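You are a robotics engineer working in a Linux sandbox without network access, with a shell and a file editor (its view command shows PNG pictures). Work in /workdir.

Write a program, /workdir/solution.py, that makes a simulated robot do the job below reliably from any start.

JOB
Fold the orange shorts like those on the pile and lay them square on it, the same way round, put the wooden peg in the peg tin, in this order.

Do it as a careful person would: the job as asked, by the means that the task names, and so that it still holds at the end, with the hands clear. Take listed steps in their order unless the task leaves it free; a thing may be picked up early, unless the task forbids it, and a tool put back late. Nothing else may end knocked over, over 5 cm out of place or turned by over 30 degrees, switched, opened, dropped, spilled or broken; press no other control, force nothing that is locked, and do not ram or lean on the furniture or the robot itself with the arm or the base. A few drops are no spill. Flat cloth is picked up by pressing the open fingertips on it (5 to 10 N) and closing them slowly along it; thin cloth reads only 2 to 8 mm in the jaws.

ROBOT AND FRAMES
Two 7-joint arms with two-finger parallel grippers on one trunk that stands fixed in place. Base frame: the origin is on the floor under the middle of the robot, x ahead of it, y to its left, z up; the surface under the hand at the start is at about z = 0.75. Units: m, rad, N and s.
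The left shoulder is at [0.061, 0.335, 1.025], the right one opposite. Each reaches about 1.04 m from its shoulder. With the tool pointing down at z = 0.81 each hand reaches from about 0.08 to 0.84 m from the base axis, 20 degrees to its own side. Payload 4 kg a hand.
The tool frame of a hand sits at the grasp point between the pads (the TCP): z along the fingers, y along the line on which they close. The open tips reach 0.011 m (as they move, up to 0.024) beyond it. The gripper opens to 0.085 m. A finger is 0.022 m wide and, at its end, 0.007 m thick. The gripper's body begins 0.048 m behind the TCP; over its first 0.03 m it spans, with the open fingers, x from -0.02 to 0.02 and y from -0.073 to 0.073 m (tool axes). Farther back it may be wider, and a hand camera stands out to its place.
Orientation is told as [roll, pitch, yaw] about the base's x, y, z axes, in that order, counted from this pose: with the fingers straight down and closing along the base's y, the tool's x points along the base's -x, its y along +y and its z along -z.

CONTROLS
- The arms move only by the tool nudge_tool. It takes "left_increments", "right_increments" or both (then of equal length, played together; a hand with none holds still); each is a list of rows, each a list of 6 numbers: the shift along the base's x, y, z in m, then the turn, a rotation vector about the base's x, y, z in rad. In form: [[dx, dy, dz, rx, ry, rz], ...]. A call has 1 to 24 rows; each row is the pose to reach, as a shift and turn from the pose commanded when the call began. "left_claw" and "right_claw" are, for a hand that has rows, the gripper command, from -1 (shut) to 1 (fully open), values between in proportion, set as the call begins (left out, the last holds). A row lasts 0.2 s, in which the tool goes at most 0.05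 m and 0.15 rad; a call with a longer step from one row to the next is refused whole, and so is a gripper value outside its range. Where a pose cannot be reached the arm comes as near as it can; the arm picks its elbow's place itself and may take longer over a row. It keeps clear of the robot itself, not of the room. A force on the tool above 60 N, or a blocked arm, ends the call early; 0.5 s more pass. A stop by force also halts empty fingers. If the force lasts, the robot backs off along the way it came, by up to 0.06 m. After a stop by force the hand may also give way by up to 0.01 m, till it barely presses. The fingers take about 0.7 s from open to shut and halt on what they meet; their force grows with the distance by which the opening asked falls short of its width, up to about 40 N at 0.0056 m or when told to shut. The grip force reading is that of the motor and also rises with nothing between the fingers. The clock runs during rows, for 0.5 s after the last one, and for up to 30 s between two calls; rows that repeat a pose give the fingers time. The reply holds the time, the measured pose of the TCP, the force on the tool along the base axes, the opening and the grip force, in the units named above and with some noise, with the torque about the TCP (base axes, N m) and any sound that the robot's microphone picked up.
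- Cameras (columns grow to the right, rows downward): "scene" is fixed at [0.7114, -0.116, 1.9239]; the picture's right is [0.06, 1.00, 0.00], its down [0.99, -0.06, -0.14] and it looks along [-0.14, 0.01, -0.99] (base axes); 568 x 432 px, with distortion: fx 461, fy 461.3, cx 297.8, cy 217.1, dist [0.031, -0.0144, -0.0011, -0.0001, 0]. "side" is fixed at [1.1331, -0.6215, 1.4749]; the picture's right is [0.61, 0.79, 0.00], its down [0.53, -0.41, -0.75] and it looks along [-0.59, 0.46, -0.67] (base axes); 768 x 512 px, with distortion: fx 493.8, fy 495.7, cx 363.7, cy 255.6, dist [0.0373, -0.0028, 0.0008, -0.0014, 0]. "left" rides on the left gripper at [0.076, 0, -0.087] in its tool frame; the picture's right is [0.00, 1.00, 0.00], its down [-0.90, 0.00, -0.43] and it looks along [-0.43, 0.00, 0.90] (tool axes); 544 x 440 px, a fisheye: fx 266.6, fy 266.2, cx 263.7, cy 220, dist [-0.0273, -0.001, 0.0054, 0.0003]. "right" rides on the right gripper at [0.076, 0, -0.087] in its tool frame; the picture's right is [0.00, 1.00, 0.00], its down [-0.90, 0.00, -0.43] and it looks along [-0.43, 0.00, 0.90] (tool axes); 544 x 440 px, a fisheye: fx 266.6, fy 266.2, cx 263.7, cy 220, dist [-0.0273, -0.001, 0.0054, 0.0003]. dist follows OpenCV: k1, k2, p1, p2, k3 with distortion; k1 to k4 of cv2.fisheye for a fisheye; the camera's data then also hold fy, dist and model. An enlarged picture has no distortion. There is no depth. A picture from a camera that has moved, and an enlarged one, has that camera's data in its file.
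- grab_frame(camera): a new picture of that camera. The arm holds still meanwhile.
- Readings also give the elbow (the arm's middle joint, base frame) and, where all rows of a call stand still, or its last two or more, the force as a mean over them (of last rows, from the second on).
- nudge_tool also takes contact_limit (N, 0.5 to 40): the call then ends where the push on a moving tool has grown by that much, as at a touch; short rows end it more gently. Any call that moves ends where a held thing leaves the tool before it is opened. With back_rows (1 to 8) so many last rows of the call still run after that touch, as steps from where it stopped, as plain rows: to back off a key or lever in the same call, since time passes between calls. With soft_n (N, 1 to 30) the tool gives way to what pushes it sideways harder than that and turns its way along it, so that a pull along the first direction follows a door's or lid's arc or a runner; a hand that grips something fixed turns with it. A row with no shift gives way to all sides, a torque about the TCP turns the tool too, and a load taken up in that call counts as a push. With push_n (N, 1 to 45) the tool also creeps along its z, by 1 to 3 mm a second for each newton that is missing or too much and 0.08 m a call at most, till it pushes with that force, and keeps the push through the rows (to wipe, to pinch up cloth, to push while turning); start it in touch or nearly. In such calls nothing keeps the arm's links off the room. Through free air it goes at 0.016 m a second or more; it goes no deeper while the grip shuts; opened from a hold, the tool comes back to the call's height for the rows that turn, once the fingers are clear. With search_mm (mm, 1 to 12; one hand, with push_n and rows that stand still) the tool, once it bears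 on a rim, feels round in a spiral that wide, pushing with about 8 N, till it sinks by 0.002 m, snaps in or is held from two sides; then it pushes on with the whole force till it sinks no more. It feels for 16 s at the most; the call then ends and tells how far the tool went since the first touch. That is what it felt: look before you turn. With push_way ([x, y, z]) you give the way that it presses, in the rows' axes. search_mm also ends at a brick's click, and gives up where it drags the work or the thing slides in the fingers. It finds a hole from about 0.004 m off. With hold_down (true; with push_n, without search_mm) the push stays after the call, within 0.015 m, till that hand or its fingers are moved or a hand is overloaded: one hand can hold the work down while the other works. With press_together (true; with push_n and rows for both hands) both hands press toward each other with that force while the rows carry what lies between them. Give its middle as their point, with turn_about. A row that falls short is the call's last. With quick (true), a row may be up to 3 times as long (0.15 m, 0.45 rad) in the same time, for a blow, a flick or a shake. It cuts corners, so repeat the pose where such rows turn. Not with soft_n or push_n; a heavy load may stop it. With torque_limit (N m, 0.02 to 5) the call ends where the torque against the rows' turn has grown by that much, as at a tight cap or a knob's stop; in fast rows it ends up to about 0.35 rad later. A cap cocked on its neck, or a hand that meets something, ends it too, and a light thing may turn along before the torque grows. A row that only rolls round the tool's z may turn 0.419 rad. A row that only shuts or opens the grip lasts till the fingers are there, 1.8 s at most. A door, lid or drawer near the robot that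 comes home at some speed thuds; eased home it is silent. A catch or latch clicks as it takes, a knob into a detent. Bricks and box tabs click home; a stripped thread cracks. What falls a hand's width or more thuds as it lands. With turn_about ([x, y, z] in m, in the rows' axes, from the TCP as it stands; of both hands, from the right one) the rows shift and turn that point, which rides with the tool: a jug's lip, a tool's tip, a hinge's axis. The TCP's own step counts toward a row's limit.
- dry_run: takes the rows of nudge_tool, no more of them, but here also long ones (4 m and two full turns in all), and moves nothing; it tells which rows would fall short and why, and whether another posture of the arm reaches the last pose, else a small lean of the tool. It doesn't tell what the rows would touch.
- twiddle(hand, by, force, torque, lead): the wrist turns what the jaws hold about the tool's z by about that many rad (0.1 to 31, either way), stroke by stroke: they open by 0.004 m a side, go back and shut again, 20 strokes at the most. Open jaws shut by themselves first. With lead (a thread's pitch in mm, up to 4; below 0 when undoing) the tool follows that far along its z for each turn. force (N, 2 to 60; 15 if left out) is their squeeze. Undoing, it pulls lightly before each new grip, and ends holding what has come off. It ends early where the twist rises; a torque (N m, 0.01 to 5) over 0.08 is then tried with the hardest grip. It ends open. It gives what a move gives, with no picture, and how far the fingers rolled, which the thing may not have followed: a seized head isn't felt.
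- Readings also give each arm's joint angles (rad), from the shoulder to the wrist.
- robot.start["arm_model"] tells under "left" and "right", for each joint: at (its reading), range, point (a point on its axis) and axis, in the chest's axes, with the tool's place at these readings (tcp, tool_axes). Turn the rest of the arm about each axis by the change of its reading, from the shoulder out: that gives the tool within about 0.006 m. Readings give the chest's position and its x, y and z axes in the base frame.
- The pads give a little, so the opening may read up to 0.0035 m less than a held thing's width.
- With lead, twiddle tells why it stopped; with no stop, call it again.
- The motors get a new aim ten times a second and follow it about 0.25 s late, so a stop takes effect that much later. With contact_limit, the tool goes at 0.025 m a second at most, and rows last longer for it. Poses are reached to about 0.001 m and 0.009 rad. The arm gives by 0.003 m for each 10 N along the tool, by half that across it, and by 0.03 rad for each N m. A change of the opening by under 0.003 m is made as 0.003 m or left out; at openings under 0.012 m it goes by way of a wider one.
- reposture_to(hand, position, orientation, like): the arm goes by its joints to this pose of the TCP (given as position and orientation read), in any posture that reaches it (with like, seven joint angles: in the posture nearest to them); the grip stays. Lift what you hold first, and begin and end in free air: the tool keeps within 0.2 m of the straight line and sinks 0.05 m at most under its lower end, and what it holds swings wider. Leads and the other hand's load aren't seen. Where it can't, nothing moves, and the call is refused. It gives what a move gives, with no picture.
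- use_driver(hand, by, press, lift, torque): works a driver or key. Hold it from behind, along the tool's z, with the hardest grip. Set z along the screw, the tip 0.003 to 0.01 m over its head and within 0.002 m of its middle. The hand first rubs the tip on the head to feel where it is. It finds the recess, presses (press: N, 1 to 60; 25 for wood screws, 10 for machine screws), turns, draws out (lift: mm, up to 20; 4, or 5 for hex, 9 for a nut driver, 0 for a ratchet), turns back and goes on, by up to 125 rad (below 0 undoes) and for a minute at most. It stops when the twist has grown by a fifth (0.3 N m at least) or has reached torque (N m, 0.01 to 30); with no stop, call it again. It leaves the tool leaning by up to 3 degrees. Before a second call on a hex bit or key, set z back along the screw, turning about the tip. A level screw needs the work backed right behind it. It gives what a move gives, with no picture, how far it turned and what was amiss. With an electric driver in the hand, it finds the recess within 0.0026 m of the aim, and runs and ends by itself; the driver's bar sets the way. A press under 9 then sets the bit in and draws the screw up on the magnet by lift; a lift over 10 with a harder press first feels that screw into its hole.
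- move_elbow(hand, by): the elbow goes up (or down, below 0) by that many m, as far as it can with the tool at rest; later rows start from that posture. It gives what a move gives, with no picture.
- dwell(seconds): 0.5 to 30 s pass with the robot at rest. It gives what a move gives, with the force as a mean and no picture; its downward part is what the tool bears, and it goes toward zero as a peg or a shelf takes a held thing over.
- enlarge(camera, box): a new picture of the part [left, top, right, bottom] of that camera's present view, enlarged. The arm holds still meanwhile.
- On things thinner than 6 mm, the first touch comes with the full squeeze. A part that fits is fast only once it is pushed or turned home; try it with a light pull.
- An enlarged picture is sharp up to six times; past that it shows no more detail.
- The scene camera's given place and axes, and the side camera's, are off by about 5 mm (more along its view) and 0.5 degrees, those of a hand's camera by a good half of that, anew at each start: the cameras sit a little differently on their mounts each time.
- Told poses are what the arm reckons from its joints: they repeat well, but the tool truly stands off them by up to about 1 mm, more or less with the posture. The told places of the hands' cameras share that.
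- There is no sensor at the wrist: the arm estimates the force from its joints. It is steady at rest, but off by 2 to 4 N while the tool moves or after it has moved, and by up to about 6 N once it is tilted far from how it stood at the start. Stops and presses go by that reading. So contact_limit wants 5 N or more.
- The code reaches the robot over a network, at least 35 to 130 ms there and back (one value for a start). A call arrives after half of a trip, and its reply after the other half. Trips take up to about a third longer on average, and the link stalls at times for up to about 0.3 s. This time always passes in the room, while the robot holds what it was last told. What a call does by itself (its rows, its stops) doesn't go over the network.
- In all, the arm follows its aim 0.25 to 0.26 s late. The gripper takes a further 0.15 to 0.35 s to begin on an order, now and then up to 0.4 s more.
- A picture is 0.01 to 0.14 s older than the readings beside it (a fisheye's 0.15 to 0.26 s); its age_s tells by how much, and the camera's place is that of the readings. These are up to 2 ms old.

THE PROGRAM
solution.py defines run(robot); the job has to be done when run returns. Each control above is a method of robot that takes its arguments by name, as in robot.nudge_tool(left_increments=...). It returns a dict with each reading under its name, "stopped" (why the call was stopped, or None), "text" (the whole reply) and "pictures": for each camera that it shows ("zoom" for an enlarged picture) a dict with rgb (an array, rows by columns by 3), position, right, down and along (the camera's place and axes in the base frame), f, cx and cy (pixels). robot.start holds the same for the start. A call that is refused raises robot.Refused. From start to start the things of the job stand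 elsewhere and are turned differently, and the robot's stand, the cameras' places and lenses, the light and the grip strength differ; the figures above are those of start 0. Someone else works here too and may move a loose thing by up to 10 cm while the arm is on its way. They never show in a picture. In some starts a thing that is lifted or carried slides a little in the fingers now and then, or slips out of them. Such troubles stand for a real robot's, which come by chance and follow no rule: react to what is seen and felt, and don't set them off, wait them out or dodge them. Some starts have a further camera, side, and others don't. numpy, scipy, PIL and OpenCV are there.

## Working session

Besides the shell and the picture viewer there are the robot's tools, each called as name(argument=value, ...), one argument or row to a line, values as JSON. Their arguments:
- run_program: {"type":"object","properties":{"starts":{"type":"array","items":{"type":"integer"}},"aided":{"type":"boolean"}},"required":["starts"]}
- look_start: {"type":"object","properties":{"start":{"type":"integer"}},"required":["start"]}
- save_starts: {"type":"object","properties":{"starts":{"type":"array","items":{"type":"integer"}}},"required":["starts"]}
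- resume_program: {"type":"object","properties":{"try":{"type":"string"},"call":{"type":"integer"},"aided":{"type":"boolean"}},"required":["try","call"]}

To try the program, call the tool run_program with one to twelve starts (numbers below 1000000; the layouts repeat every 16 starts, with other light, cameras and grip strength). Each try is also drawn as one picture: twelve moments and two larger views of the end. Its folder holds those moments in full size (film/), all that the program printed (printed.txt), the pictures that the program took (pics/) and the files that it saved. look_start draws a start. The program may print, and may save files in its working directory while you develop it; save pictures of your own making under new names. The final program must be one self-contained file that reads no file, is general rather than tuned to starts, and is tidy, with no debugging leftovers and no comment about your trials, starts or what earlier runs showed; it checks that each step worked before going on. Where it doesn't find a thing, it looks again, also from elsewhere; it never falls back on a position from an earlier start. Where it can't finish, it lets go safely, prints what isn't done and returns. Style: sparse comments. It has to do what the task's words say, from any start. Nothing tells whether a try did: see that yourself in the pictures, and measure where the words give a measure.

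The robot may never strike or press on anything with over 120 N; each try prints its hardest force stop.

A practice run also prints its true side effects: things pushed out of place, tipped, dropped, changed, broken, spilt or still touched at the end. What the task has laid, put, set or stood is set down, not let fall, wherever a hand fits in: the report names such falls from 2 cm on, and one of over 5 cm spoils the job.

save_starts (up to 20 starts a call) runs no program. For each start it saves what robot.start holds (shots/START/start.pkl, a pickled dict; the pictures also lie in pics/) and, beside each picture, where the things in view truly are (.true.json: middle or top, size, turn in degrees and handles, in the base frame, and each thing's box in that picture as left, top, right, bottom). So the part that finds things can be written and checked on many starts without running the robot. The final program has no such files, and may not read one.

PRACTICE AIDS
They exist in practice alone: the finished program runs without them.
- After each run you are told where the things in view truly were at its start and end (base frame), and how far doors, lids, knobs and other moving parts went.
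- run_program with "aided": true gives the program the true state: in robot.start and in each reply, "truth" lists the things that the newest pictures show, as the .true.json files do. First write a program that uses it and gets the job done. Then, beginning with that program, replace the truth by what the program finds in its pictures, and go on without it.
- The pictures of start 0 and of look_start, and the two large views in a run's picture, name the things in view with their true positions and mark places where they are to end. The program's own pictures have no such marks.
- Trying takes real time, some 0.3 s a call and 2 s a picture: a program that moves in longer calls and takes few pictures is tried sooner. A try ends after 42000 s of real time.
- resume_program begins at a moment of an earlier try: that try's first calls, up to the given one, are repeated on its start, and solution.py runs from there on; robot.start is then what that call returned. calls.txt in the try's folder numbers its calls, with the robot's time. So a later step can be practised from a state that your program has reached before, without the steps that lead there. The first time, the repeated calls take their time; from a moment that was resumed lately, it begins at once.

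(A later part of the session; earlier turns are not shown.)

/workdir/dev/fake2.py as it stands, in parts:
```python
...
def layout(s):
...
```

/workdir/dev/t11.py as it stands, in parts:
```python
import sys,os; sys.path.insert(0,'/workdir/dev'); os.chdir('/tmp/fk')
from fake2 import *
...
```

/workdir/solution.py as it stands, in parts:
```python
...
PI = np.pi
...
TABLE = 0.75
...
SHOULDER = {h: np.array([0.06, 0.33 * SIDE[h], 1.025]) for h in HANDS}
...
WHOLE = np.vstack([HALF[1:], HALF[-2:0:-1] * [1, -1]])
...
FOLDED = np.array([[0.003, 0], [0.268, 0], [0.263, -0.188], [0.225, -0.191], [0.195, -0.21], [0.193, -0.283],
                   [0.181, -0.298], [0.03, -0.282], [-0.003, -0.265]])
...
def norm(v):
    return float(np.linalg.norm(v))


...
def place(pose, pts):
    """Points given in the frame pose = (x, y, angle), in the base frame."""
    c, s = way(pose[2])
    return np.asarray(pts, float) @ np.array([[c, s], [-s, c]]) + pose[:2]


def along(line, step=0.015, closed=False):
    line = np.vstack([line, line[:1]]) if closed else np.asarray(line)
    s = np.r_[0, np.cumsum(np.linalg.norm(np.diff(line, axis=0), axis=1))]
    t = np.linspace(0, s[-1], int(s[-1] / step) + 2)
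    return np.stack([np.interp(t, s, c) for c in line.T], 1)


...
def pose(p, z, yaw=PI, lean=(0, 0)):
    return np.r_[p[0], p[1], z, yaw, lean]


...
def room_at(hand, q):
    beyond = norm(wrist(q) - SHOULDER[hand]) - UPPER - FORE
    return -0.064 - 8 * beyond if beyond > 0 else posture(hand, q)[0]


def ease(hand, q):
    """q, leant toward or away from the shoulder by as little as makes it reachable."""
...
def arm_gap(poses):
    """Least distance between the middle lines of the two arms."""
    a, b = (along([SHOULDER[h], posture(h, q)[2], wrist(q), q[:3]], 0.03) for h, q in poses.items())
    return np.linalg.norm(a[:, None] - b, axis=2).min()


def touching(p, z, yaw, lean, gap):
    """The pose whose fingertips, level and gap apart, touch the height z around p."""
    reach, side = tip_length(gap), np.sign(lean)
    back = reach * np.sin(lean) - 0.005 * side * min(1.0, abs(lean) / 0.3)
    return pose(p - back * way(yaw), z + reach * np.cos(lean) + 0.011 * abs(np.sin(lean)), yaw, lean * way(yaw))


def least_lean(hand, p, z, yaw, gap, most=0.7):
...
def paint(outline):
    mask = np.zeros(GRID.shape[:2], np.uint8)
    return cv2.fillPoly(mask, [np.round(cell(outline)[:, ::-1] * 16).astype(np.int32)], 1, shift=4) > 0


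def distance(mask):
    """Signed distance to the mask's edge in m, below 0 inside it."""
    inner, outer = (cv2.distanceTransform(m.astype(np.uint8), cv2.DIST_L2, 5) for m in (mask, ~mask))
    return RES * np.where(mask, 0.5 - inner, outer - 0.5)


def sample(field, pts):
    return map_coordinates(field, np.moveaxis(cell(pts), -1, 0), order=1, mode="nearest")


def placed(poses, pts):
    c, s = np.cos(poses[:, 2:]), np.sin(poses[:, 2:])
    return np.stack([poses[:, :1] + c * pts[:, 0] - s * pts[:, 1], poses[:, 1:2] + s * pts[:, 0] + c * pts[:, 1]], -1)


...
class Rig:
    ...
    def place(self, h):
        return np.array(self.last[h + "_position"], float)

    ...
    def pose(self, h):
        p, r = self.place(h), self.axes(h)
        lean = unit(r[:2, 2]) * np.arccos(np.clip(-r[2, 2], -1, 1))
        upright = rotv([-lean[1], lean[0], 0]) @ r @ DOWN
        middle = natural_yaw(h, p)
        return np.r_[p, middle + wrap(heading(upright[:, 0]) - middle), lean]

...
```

View /tmp/s1.png

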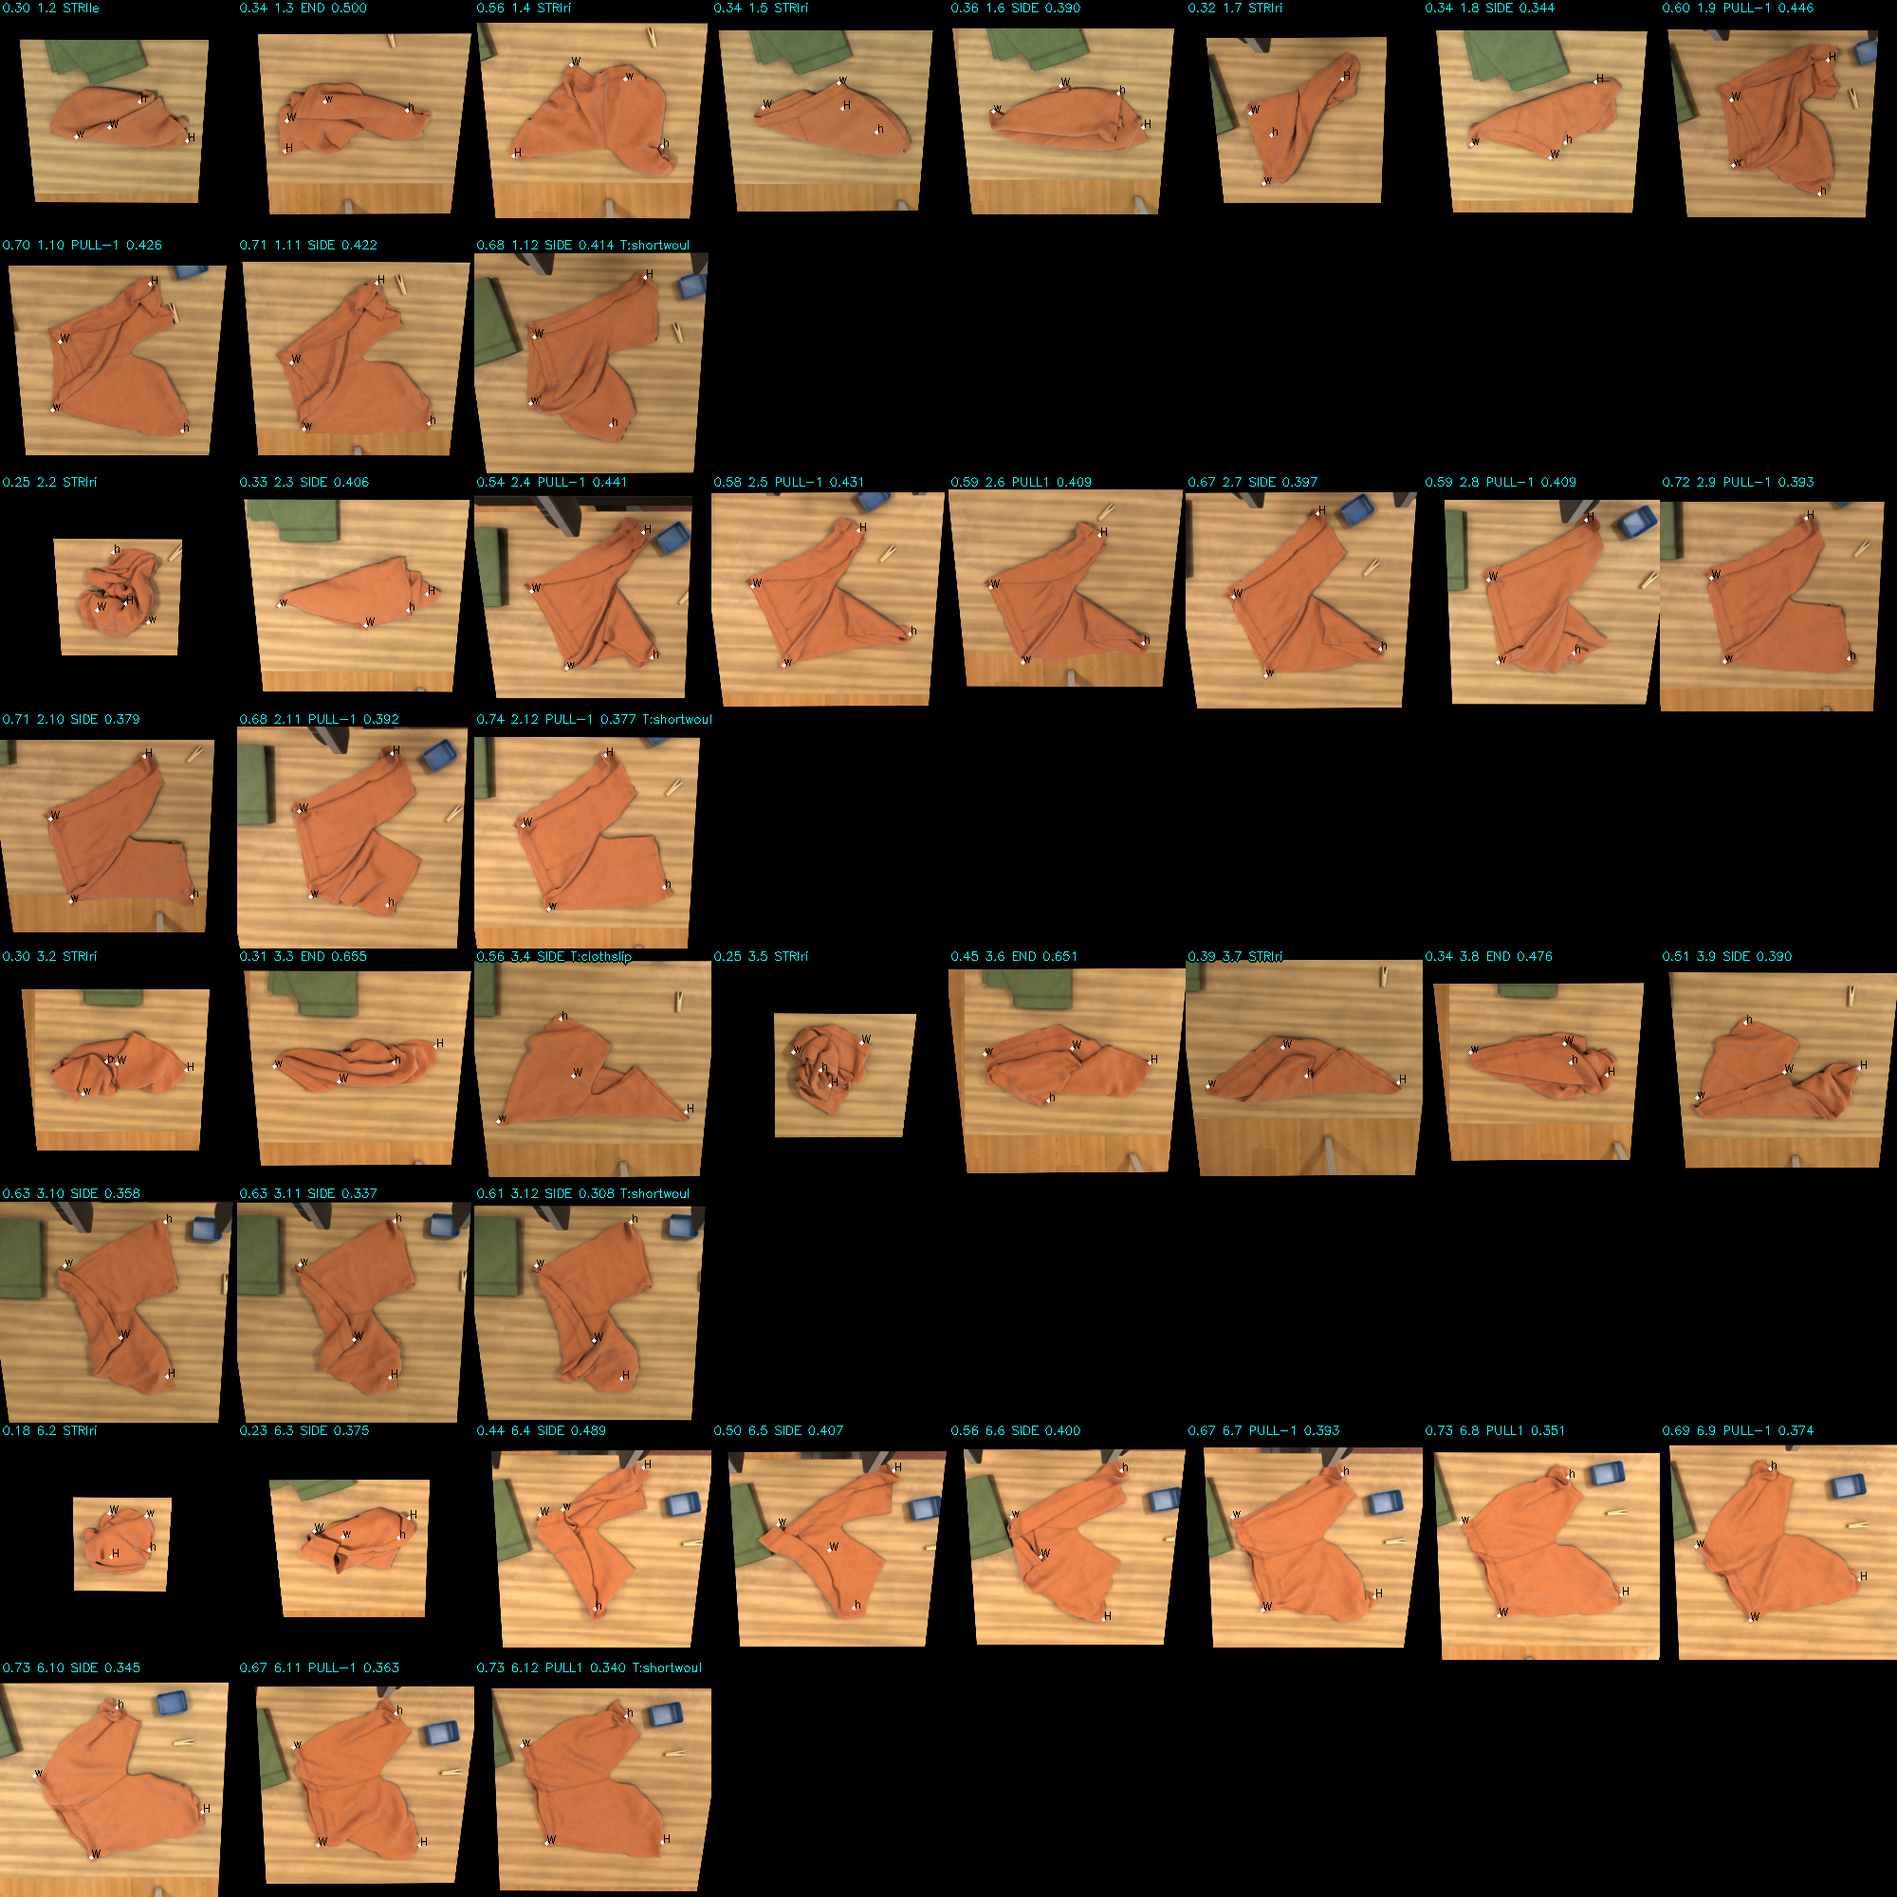

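View /tmp/s2.png

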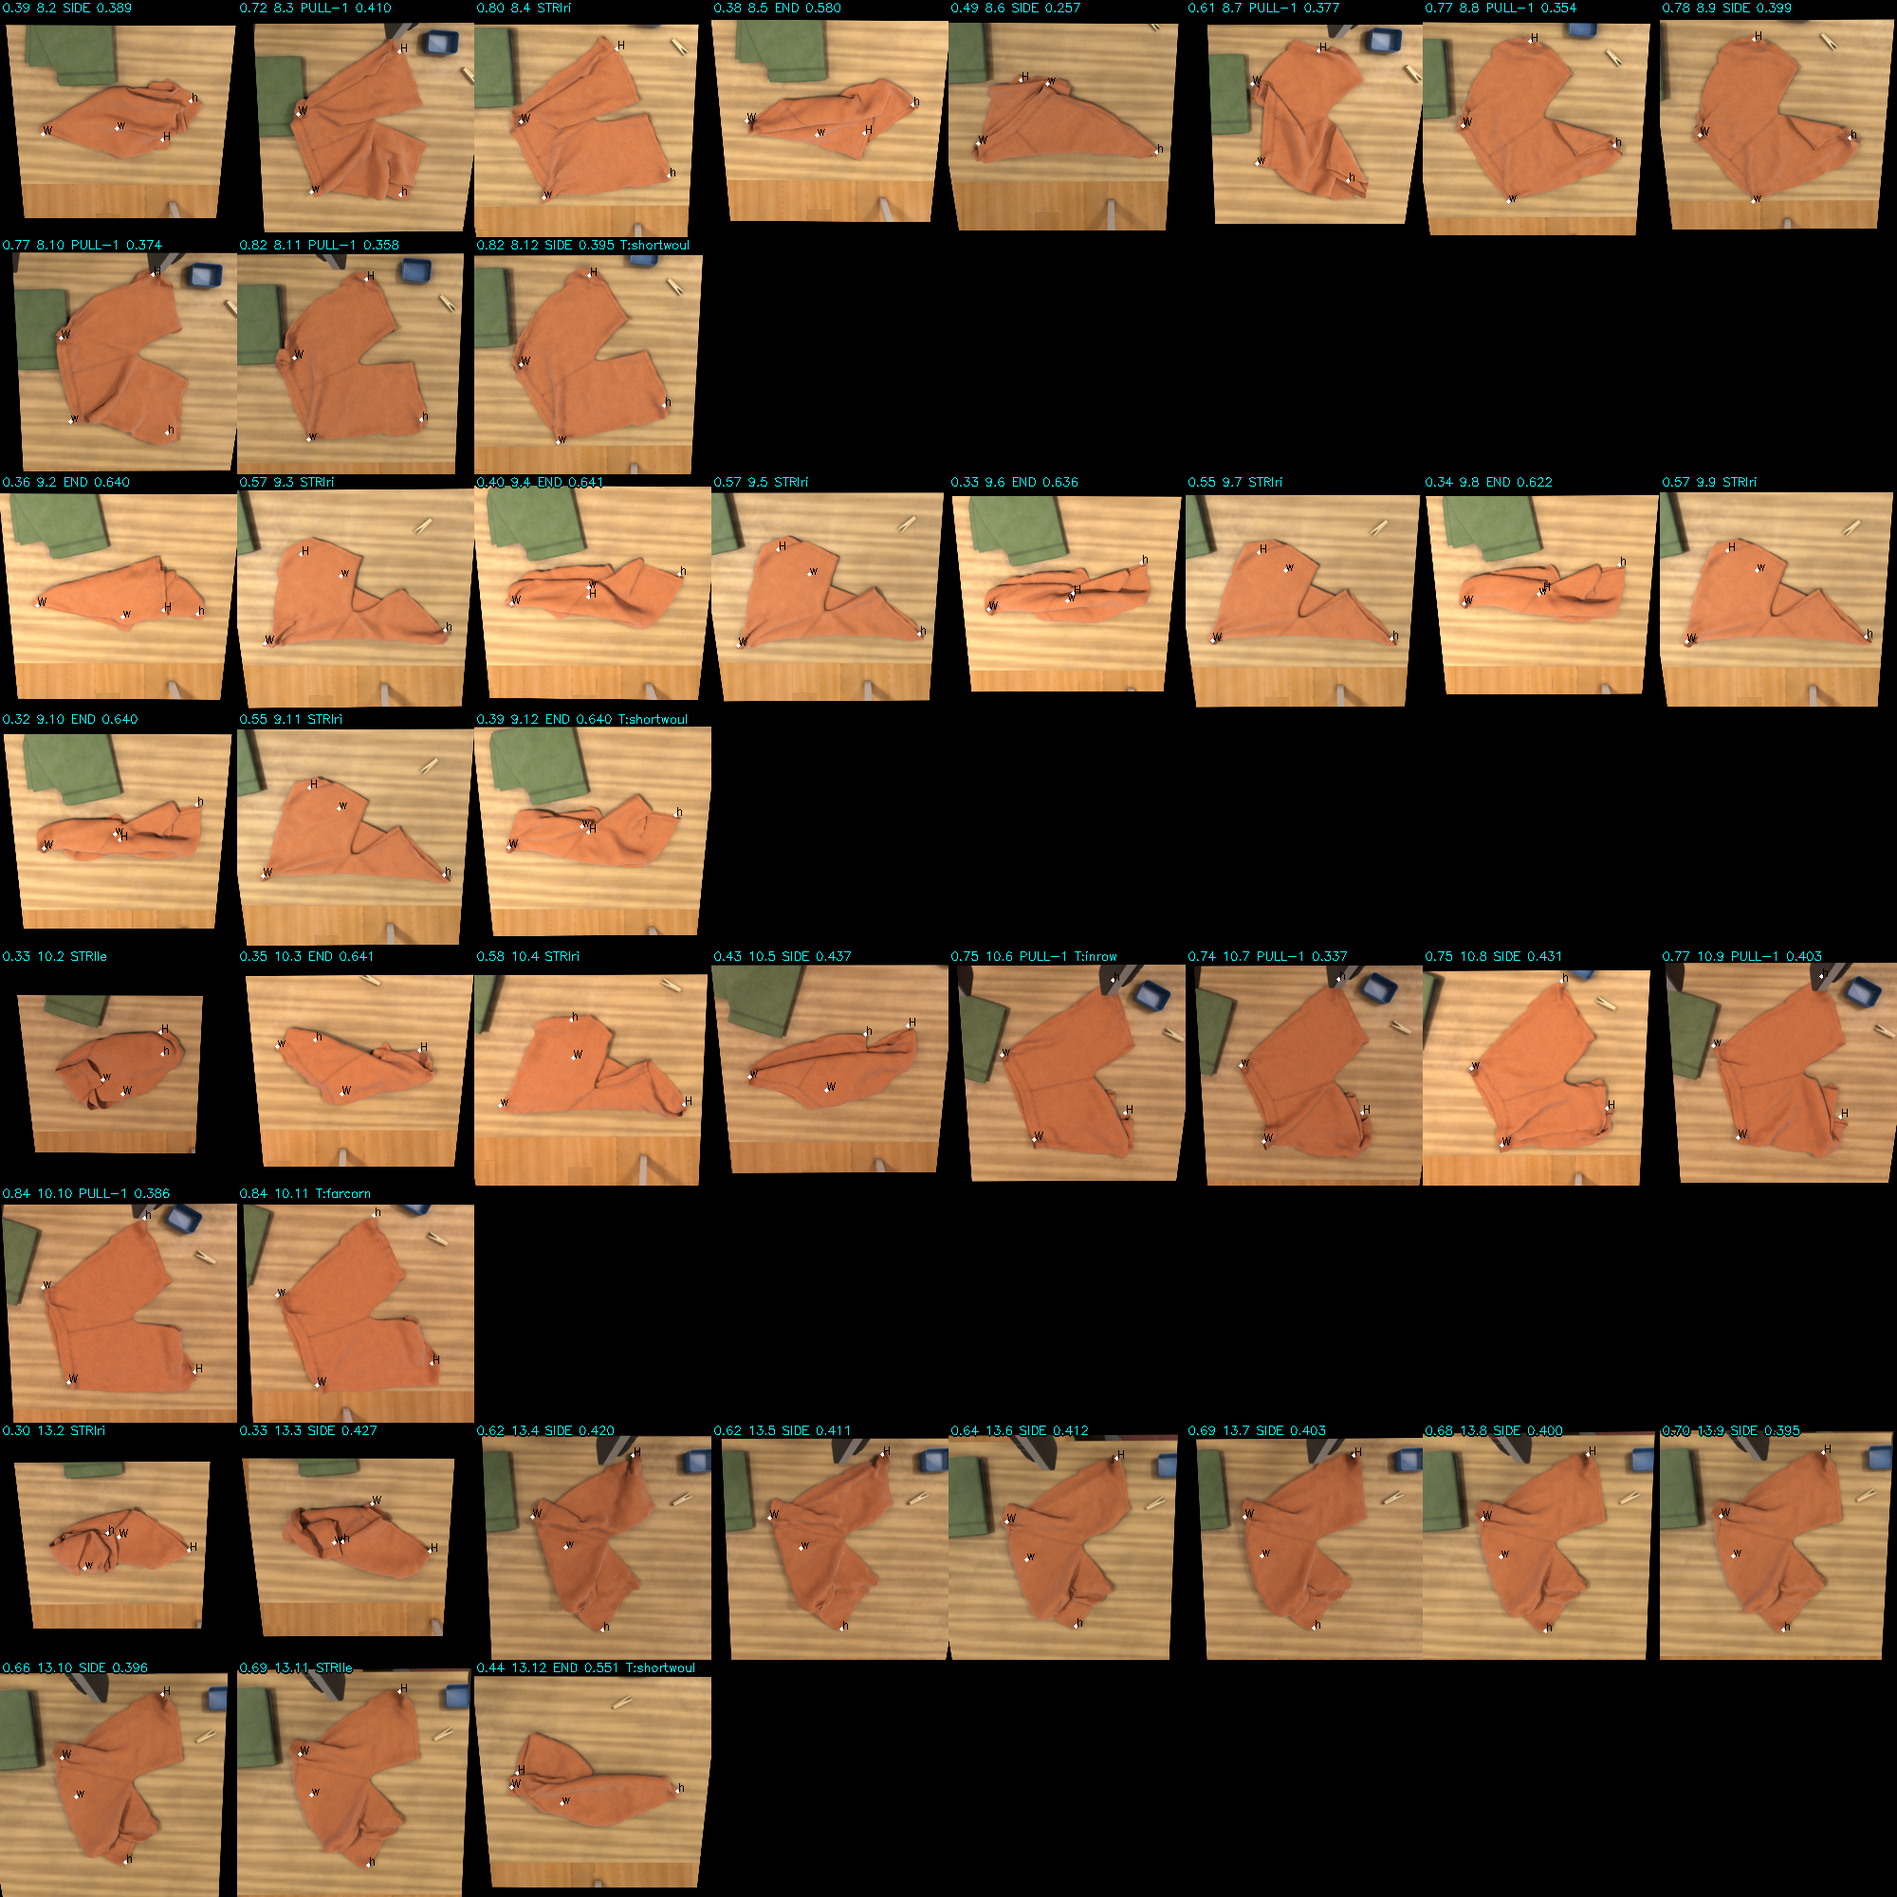

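```bash
cd /workdir; for r in 004_start0 005_start6 006_start2 006_start4 006_start9 007_start0 007_start3 008_start1 008_start5; do echo == $r; grep -v '^  ' runs/$r/log.txt 2>/dev/null | cut -c1-150 | head -14; [ -f runs/$r/log.txt ] || head -c 600 runs/$r/printed.txt; done; cat shots/0/pics/000_scene.true.json | head -c 1500; echo; cat dev/sheet.py | head -30
```

```text
== 004_start0
/workdir/runs/004_start0 ['.link', 'solution.py', 'printed.txt', 'pics'] 3.13.15 (main, Aug  5 2026, 12:25:43) [GCC 15.3.0]
nudge 6 real 1.8 clock 2.5 None []
clock: 2.5
left_position: [0.4363, 0.145, 1.094]
left_orientation: [0.0, 0.0, 0.0]
left_ft_force: [0.5, -0.9, 0.5]
left_ft_torque: [0.07, 0.04, 0.07]
left_gripper_width: 0.0851
left_grip_force: 0.1
left_joint angles: [0.096, 0.295, -0.501, 1.393, 0.141, 1.489, 2.553]
left_elbow: [0.1792, 0.325, 1.428]
right_position: [0.4607, -0.489, 1.0001]
right_orientation: [-0.004, 0.449, 0.0]
right_ft_force: [-1.0, 0.0, -0.7]
right_ft_torque: [0.05,== 005_start6
repose 0.50 [ 0.77  0.35  0.37  1.28 -0.12  1.54 -0.42] [0.742, 0.335, 0.319, 1.286, -0.105, 1.534, -0.436] real 7.5 clock 9.0 l [0.4035, 0.2204, 1.1022] w85.2 F[-0.4, 0.7, 0.8] r [0.4499, -0.1001, 1.1003] w85.2 F[1.9, -1.0, -1.3] []
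repose 0.36 [-1.76  0.81 -1.25  1.4  -0.16  1.68  2.11] [-1.737, 0.838, -1.23, 1.379, -0.145, 1.679, 2.115] real 4.4 clock 13.5 l [0.3497, 0.55, 1.1001] w85.2 F[0.3, -1.6, 0.5] r [0.4498, -0.1001, 1.1004] w85.2 F[1.4, -1.2, -1.1] []
TRUTH [[0.592, -0.144, 0.751], [0.575, -0.015, 0.751], [0.457, -0.003, 0.752], [0.441, -0.154, 0.753]] neck [0.512, -0.047, 0.752] op== 006_start2
repose 0.40 [-0.33  0.2  -0.2   1.3   0.04  1.64  0.14] [-0.293, 0.204, -0.147, 1.297, 0.026, 1.642, 0.157] real 7.0 clock 7.8 l [0.4502, 0.3996, 1.1501] w85.1 F[0.4, -2.4, -0.1] r [0.4633, -0.2836, 1.0959] w85.1 F[-0.7, -0.2, 0.3] []
repose 0.42 [ 0.9   0.13  0.64  1.13  0.    1.62 -0.28] [0.831, 0.11, 0.545, 1.141, 0.028, 1.618, -0.29] real 7.7 clock 16.7 l [0.4501, 0.3998, 1.15] w85.1 F[0.3, -0.9, 1.4] r [0.4702, -0.1999, 1.2496] w85.1 F[-2.0, 0.1, 0.9] []
TRUTH [[0.79, -0.455, 0.751], [0.785, -0.362, 0.751], [0.8, -0.349, 0.794], [0.818, -0.476, 0.76]] neck [0.766, -0.349, 0.801] open 0.22== 006_start4
repose 0.40 [-0.33  0.2  -0.2   1.3   0.04  1.64  0.14] [-0.3, 0.206, -0.155, 1.295, 0.03, 1.644, 0.15] real 6.8 clock 8.0 l [0.4501, 0.4002, 1.1498] w85.1 F[-0.1, 0.7, 0.6] r [0.3761, 0.0081, 1.0908] w85.1 F[-0.1, -0.1, 0.1] []
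repose 0.42 [ 0.9   0.13  0.64  1.13  0.    1.62 -0.28] [0.829, 0.112, 0.536, 1.14, 0.037, 1.62, -0.293] real 6.8 clock 16.4 l [0.4502, 0.4002, 1.1498] w85.1 F[0.1, 0.2, 0.7] r [0.4702, -0.1995, 1.25] w85.1 F[-0.8, 1.3, 0.2] []
TRUTH [[0.592, 0.006, 0.751], [0.575, 0.135, 0.751], [0.457, 0.147, 0.752], [0.441, -0.004, 0.753]] neck [0.512, 0.103, 0.752] open 0.18 top 0.== 006_start9
repose 0.40 [-0.33  0.2  -0.2   1.3   0.04  1.64  0.14] [-0.286, 0.201, -0.143, 1.3, 0.031, 1.639, 0.152] real 6.7 clock 7.8 l [0.4499, 0.3993, 1.1503] w85.3 F[-0.6, 1.8, -0.6] r [0.3752, -0.0252, 1.0397] w85.3 F[-0.1, 0.2, 0.9] []
repose 0.42 [ 0.9   0.13  0.64  1.13  0.    1.62 -0.28] [0.85, 0.113, 0.567, 1.138, 0.024, 1.621, -0.288] real 6.8 clock 16.1 l [0.4499, 0.3995, 1.1503] w85.3 F[0.0, 1.3, -0.5] r [0.4706, -0.1999, 1.25] w85.3 F[1.5, -1.2, 0.4] []
TRUTH [[0.418, 0.024, 0.751], [0.435, -0.105, 0.751], [0.553, -0.117, 0.752], [0.569, 0.034, 0.753]] neck [0.498, -0.074, 0.752] open 0.18== 007_start0
repose 0.41 [-1.13  0.15 -0.77  1.4   0.11  1.63  0.37] [-1.077, 0.166, -0.714, 1.388, 0.108, 1.625, 0.374] 6s t7.0 l [0.38 0.5  1.15] w85.1 F2 r [ 0.
repose 0.41 [-1.13  0.15 -0.77  1.4   0.11  1.63  0.37] [-1.061, 0.168, -0.702, 1.382, 0.112, 1.632, 0.37] 6s t13.8 l [0.38 0.5  1.15] w85.1 F2 r [ 0.
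nudge 8 2s t16.1 l [0.47  0.199 1.25 ] w85.1 F2 r [ 0.47  -0.199  1.25 ] w85.1 F3
TRUTH [[0.859, -0.497, 0.751], [0.842, -0.406, 0.751], [0.854, -0.391, 0.794], [0.89, -0.514, 0.76]] neck [0.82, -0.395, 0.801] open 0.22 top 0.838
nudge 11 3s t19.9 l [0.38  0.502 1.15 ] w85.1 F2 r [ 0.734 -0.425  0.95 ] w85.1 F2
nudge 4 5s t21.3 l [0.38  0.501 1.15 ] w85.1 F2 r [ 0.735 -0.424  0.823] w50.4 F1
nudge 2 66s t24.3 l [0.38  0.501 1.15 ] w85.1 F2 r [ 0.735 -0.425  0.777] w50.4 F2 stopped in row 2 (right hand): the force on the tool changed by as 
nudge 3 100s t27.2 l [0.38  0.501 1.15 ] w85.1 F2 r [ 0.737 -0.423  0.783] w8.1 F8
nudge 23 136s t32.4 l [0.38  0.501 1.15 ] w85.1 F3 r [0.677 0.119 1.494] w6.4 F1
TRUTH [[0.754, 0.077, 1.038], [0.713, 0.131, 1.326], [0.785, 0.173, 1.478], [0.684, 0.069, 1.224]] neck [0.734, 0.058, 1.393] open 0.12 top 1.518
nudge 22 151s t37.4 l [0.38  0.501 1.15 ] w85.1 F3 r [ 0.78  -0.499  0.803] w6.4 F4
nudge 1 49s t38.8 l [0.38  0.501 1.15 ] w85.1 F2 r [ 0.78 -0.5   0.8 ] w50.7 F1
nudge 2 29s t39.7 l [0.38  0.501 1.15 ] w85.1 F2 r [ 0.768 -0.497  0.878] w51.2 F1
nudge 13 21s t43.6 l [0.47 0.2  1.25] w85.1 F2 r [ 0.471 -0.201  1.25 ] w51.2 F1
== 007_start3
repose 0.41 [-1.13  0.15 -0.77  1.4   0.11  1.63  0.37] [-1.038, 0.164, -0.665, 1.384, 0.096, 1.63, 0.384] 5s t7.2 l [0.38 0.5  1.15] w85.3 F2 r [ 0.4
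repose 0.41 [-1.13  0.15 -0.77  1.4   0.11  1.63  0.37] [-1.052, 0.164, -0.681, 1.384, 0.103, 1.628, 0.379] 6s t14.0 l [0.38 0.5  1.15] w85.3 F2 r [ 0
nudge 8 3s t16.9 l [0.47 0.2  1.25] w85.3 F2 r [ 0.47 -0.2   1.25] w85.3 F1
TRUTH [[0.794, -0.356, 0.751], [0.775, -0.265, 0.751], [0.787, -0.25, 0.794], [0.825, -0.373, 0.76]] neck [0.753, -0.255, 0.801] open 0.22 top 0.839
nudge 9 2s t20.6 l [0.381 0.499 1.151] w85.3 F3 r [ 0.669 -0.275  0.951] w85.3 F0
nudge 4 9s t22.1 l [0.381 0.499 1.151] w85.3 F3 r [ 0.668 -0.276  0.821] w50.4 F1
nudge 2 59s t24.9 l [0.38  0.499 1.151] w85.3 F3 r [ 0.669 -0.276  0.776] w50.4 F2 stopped in row 2 (right hand): the force on the tool changed by as 
nudge 3 99s t28.2 l [0.38  0.499 1.151] w85.3 F3 r [ 0.669 -0.276  0.779] w8.0 F9
nudge 22 129s t33.1 l [0.381 0.499 1.151] w85.3 F3 r [0.679 0.12  1.496] w6.3 F2
TRUTH [[0.749, 0.124, 1.019], [0.707, 0.147, 1.315], [0.788, 0.176, 1.488], [0.686, 0.067, 1.219]] neck [0.73, 0.049, 1.386] open 0.11 top 1.517
nudge 22 128s t38.2 l [0.381 0.499 1.151] w85.3 F2 r [ 0.78  -0.501  0.801] w6.1 F3
nudge 1 72s t40.5 l [0.381 0.499 1.151] w85.3 F2 r [ 0.78  -0.5    0.799] w50.4 F2
nudge 2 30s t41.5 l [0.381 0.499 1.151] w85.3 F2 r [ 0.768 -0.497  0.878] w50.8 F1
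nudge 13 14s t45.5 l [0.469 0.201 1.25 ] w85.3 F1 r [ 0.471 -0.201  1.25 ] w50.8 F1
== 008_start1
repose 0.41 [-1.13  0.15 -0.77  1.4   0.11  1.63  0.37] [-1.073, 0.168, -0.71, 1.382, 0.106, 1.63, 0.375] 8s t8.9 l [0.38 0.5  1.15] w85.3 F2 r [0.372
repose 0.41 [-1.13  0.15 -0.77  1.4   0.11  1.63  0.37] [-1.056, 0.161, -0.682, 1.386, 0.099, 1.625, 0.389] 6s t15.0 l [0.38 0.5  1.15] w85.3 F2 r [ 0
nudge 8 2s t17.3 l [0.47 0.2  1.25] w85.3 F3 r [ 0.47  -0.199  1.249] w85.3 F1
nudge 6 2s t19.5 l [0.47 0.2  1.25] w85.3 F1 r [ 0.501 -0.421  1.201] w85.3 F2
nudge 6 2s t21.4 l [0.47 0.2  1.25] w85.3 F1 r [ 0.469 -0.2    1.25 ] w85.3 F3
DRY 0.4 {'stopped': None, 'text': 'every row is in reach', 'every row is in reach': ''}
DRY 0.2 {'stopped': None, 'text': 'every row is in reach', 'every row is in reach': ''}
DRY 0.4 {'stopped': None, 'text': 'every row is in reach', 'every row is in reach': ''}
DRY 0.2 {'stopped': None, 'text': 'every row is in reach', 'every row is in reach': ''}
DRY 0.2 {'stopped': None, 'text': 'every row is in reach', 'every row is in reach': ''}
== 008_start5
repose 0.41 [-1.13  0.15 -0.77  1.4   0.11  1.63  0.37] [-1.038, 0.166, -0.668, 1.379, 0.103, 1.634, 0.38] 6s t7.1 l [0.38  0.501 1.151] w85.2 F0 r [ 
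repose 0.41 [-1.13  0.15 -0.77  1.4   0.11  1.63  0.37] [-1.063, 0.168, -0.696, 1.384, 0.105, 1.63, 0.38] 6s t14.0 l [0.38 0.5  1.15] w85.2 F1 r [ 0.3
nudge 8 3s t17.0 l [0.47 0.2  1.25] w85.2 F1 r [ 0.47  -0.201  1.25 ] w85.2 F2
nudge 6 2s t20.1 l [0.47 0.2  1.25] w85.2 F1 r [ 0.5   -0.418  1.2  ] w85.2 F1
nudge 6 2s t22.9 l [0.47  0.199 1.25 ] w85.2 F1 r [ 0.471 -0.201  1.25 ] w85.2 F2
DRY 0.2 {'stopped': None, 'text': 'every row is in reach', 'every row is in reach': ''}
DRY 0.2 {'stopped': None, 'text': 'every row is in reach', 'every row is in reach': ''}
DRY 0.4 {'stopped': None, 'text': 'every row is in reach', 'every row is in reach': ''}
DRY 0.2 {'stopped': None, 'text': 'every row is in reach', 'every row is in reach': ''}
DRY 0.2 {'stopped': None, 'text': 'every row is in reach', 'every row is in reach': ''}
{"time_s": 0.0, "things": [{"name": "orange walking shorts", "centre": [0.82, -0.479, 0.778], "corners": [[0.929, -0.594, 0.782], [0.872, -0.32, 0.774], [0.768, -0.307, 0.792], [0.778, -0.581, 0.767]], "top_z": 0.838, "own_corners": [[0.859, -0.497, 0.751], [0.842, -0.406, 0.751], [0.854, -0.391, 0.794], [0.89, -0.514, 0.76]], "lies_open": 0.22, "neck": [0.82, -0.395, 0.801], "box": [75, 293, 219, 399]}, {"name": "wooden peg", "centre": [0.573, 0.29, 0.755], "size": [0.072, 0.018, 0.01], "yaw": 28.0, "tilt": 0, "foot_top_z": [0.75, 0.76], "box": [438, 209, 460, 236]}, {"name": "peg tin", "top": [0.43, 0.338, 0.754], "size": [0.094, 0.069], "yaw": 90.0}, {"name": "folded shorts", "centre": [0.483, -0.472, 0.774], "size": [0.317, 0.278, 0.016], "yaw": -93.0, "tilt": 0, "foot_top_z": [0.766, 0.782], "box": [83, 151, 208, 261]}, {"name": "folded shorts", "centre": [0.463, -0.481, 0.758], "size": [0.317, 0.278, 0.016], "yaw": -95.0, "tilt": 0, "foot_top_z": [0.747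, 0.768], "box": [83, 149, 201, 261]}, {"name": "peg tin", "centre": [0.43, 0.338, 0.765], "size": [0.1, 0.075, 0.03], "yaw": 90.0, "tilt": 0, "foot_top_z": [0.75, 0.78], "box": [441, 149, 486, 182]}]}
import sys,glob,os
from PIL import Image,ImageDraw
def sheet(files,out,cols=3,w=620):
    ims=[]
    for f in files:
        im=Image.open(f).convert('RGB'); s=w/im.width
        im=im.resize((w,int(im.height*s)),Image.LANCZOS); ImageDraw.Draw(im).text((3,3),'/'.join(f.split('/')[-3:]).replace('runs/','').replace('/pics',''),fill=(0,255,255)); ims.append(im)
    h=max(i.height for i in ims); rows=(len(ims)+cols-1)//cols
    W=Image.new('RGB',(w*cols,h*rows))
    for j,im in enumerate(ims): W.paste(im,((j%cols)*w,(j//cols)*h))
    W.save(out)
if __name__=='__main__':
    sheet(sys.argv[3:],'/tmp/s.png',int(sys.argv[1]),int(sys.argv[2]))
```

```bash
cd /workdir; grep -h -A1 "TROUBLE" runs/009_start*/log.txt | grep TROUBLE | cut -c1-200 | sort | uniq -c; grep -B6 "TROUBLE stopped" runs/009_start7/log.txt | cut -c1-200 | head -12
cat > /tmp/site.py <<'E'
import sys; sys.path.insert(0,'/workdir'); sys.path.insert(0,'/workdir/dev')
from solution import *
import fake2
BOX=fake2.BOX
ims=[]
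for i in range(16):
    pile,tin,peg,t=fake2.layout(i)
    pd=distance(paint(place(pile,FOLDED)))-0.008
    poses=np.array([(x,y,a) for x in np.arange(0.28,0.52,0.01) for y in np.arange(-0.2,0.3,0.01) for a in np.radians(np.arange(-30,31,5))])
    edge=placed(poses,np.vstack([along(WHOLE,0.03,closed=True),along(0.7*WHOLE+[0.08,0],0.05,closed=True)]))
    short=lambda have,want: np.maximum(want-have,0)**2
    cp=sample(pd,edge).min(1); ct=sample(distance(paint(place(tin,BOX*(0.05,0.038)))),edge).min(1); cg=sample(distance(paint(place(peg,BOX*(0.036,0.009)))),edge).min(1)
    reach=np.linalg.norm(placed(poses,np.array([[0.435,-0.26]]))[:,0]-SHOULDER['left'][:2],axis=1)
    near=min(place(pile,FOLDED)[:,0].min(),0.31)
    cost=3*short(cp,0.03)+4*short(ct,0.05)+0.4*short(cg,0.02)+8*short(edge[...,0].min(1),near)+0.3*short(0.85,reach)+10*short(0.95,reach)+2e-3*poses[:,2]**2
    k=np.argmin(cost); s=poses[k]
    gaps=[]
    for lean in (0,0.3,0.6):
        R=touching(place(s,[0.025,0.165]),TABLE,s[2]+PI*1.25,-lean,0.04); L=least_lean('left',place(s,[0.435,0.285]),TABLE,s[2]+PI*0.75,0.04)
        gaps.append(round(arm_gap({'left':L,'right':R}),2) if L is not None else None)
    R2=ease('right',pose(place(s,[0.025,-0.135]),0.79,s[2]+PI*1.25)); L2=ease('left',pose(place(s,[0.435,-0.255]),0.79,s[2]+PI*0.75))
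    print(i,s.round(2),'pile %.3f tin %.3f peg %.3f reach %.3f'%(cp[k],ct[k],cg[k],reach[k]),gaps,'end gap %.2f lean %.2f'%(arm_gap({'left':L2,'right':R2}),norm(L2[4:])),'rooms %.2f %.2f'%(room_at('left',L2),room_at('right',R2)))
    im=np.full((250,330,3),235,np.uint8); px=lambda P:np.int32((np.array(P)[:,::-1]-[-0.7,0.1])*240)
    for P,c in ((place(pile,FOLDED),(60,140,60)),(place(s,WHOLE),(70,130,230)),(place(tin,BOX*(0.05,0.038)),(200,80,30)),(place(peg,BOX*(0.036,0.009)),(0,0,0))): cv2.fillPoly(im,[px(P)],c)
    cv2.putText(im,str(i),(3,14),0,0.5,(0,0,0)); ims.append(im)
cv2.imwrite('/tmp/s.png',np.vstack([np.hstack(ims[i:i+4]) for i in range(0,16,4)]))
E
python3 /tmp/site.py
```

```text
      1 TROUBLE a hand fell short
      1 TROUBLE stopped in row 11 (right hand): the held thing left the tool; the commanded pose is now the measured one
      1 TROUBLE stopped in row 3 (left hand): the held thing left the tool; the commanded pose is now the measured one
      2 TROUBLE stopped in row 4 (right hand): the held thing left the tool; the commanded pose is now the measured one
      1 TROUBLE stopped in row 5 (right hand): the held thing left the tool; the commanded pose is now the measured one
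      1 TROUBLE the cloth slipped out
      1 TROUBLE the far corners are out of reach
      2 TROUBLE the fingers shut on nothing
      9 TROUBLE the shorts would not lie flat
STRIP right [0.6  0.13 0.77 3.7  0.   0.  ] -1
  n15  20s t27.0 l 0.380 0.500 1.150 w85.1 F1 r 0.600 0.130 0.822 w45.1 F1
  n2 c 57s t29.9 l 0.380 0.499 1.150 w85.1 F1 r 0.599 0.132 0.776 w45.6 F4 stopped in row 2 (right hand): the force on the tool changed by as much as was asked; the commanded pose now lies on the row'
  n2 p 70s t32.5 l 0.380 0.499 1.150 w85.1 F1 r 0.600 0.130 0.779 w9.9 F7
  n20  92s t37.1 l 0.380 0.499 1.150 w85.1 F1 r 0.678 0.199 1.495 w8.3 F4
  n22  20s t38.2 l 0.380 0.499 1.150 w85.1 F1 r 0.731 0.126 1.395 w0.3 F3 stopped in row 4 (right hand): the held thing left the tool; the commanded pose is now the measured one
TROUBLE stopped in row 4 (right hand): the held thing left the tool; the commanded pose is now the measured one
0 [ 0.51  0.26 -0.52] pile 0.134 tin 0.049 peg 0.012 reach 0.865 [None, None, None] end gap 0.02 lean 0.54 rooms 0.17 0.88
1 [ 0.42  0.25 -0.17] pile 0.100 tin 0.053 peg 0.021 reach 0.850 [None, None, None] end gap 0.04 lean 0.48 rooms 0.17 1.11
2 [ 0.44  0.29 -0.09] pile 0.296 tin 0.056 peg 0.006 reach 0.859 [None, None, None] end gap 0.04 lean 0.54 rooms 0.22 0.80
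3 [ 0.4   0.21 -0.09] pile 0.101 tin 0.053 peg 0.020 reach 0.859 [None, None, None] end gap 0.06 lean 0.48 rooms 0.10 1.02
4 [ 0.46  0.28 -0.26] pile 0.063 tin 0.048 peg 0.018 reach 0.859 [None, None, None] end gap 0.02 lean 0.54 rooms 0.22 0.88
5 [0.34 0.13 0.  ] pile 0.032 tin 0.050 peg 0.081 reach 0.850 [np.float64(0.1), np.float64(0.14), np.float64(0.19)] end gap 0.12 lean 0.48 rooms 0.17 0.68
6 [0.3  0.21 0.  ] pile 0.226 tin 0.028 peg 0.017 reach 0.775 [np.float64(0.05), np.float64(0.08), np.float64(0.12)] end gap 0.10 lean 0.24 rooms 0.20 0.82
7 [ 0.48  0.29 -0.35] pile 0.024 tin 0.048 peg -0.001 reach 0.857 [None, None, None] end gap 0.01 lean 0.48 rooms 0.10 0.77
8 [ 0.43  0.28 -0.09] pile 0.193 tin 0.049 peg -0.000 reach 0.854 [None, None, None] end gap 0.03 lean 0.48 rooms 0.13 0.91
9 [0.4  0.27 0.  ] pile 0.226 tin 0.059 peg 0.019 reach 0.838 [None, None, None] end gap 0.06 lean 0.42 rooms 0.12 1.05
10 [0.45 0.29 0.  ] pile 0.382 tin 0.048 peg 0.010 reach 0.878 [None, None, None] end gap 0.04 lean 0.60 rooms 0.20 0.68
11 [ 0.47  0.28 -0.26] pile 0.298 tin 0.052 peg 0.011 reach 0.868 [None, None, None] end gap 0.01 lean 0.54 rooms 0.15 0.83
12 [ 0.45  0.27 -0.17] pile 0.245 tin 0.047 peg 0.008 reach 0.867 [None, None, None] end gap 0.03 lean 0.54 rooms 0.16 0.93
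13 [0.41 0.28 0.  ] pile 0.288 tin 0.054 peg 0.013 reach 0.844 [None, None, None] end gap 0.06 lean 0.48 rooms 0.21 0.94
14 [0.29 0.06 0.  ] pile 0.057 tin 0.062 peg 0.025 reach 0.850 [np.float64(0.13), np.float64(0.18), np.float64(0.24)] end gap 0.15 lean 0.48 rooms 0.17 0.40
15 [ 0.43  0.27 -0.09] pile 0.292 tin 0.051 peg 0.004 reach 0.858 [None, None, None] end gap 0.03 lean 0.48 rooms 0.10 0.97
```

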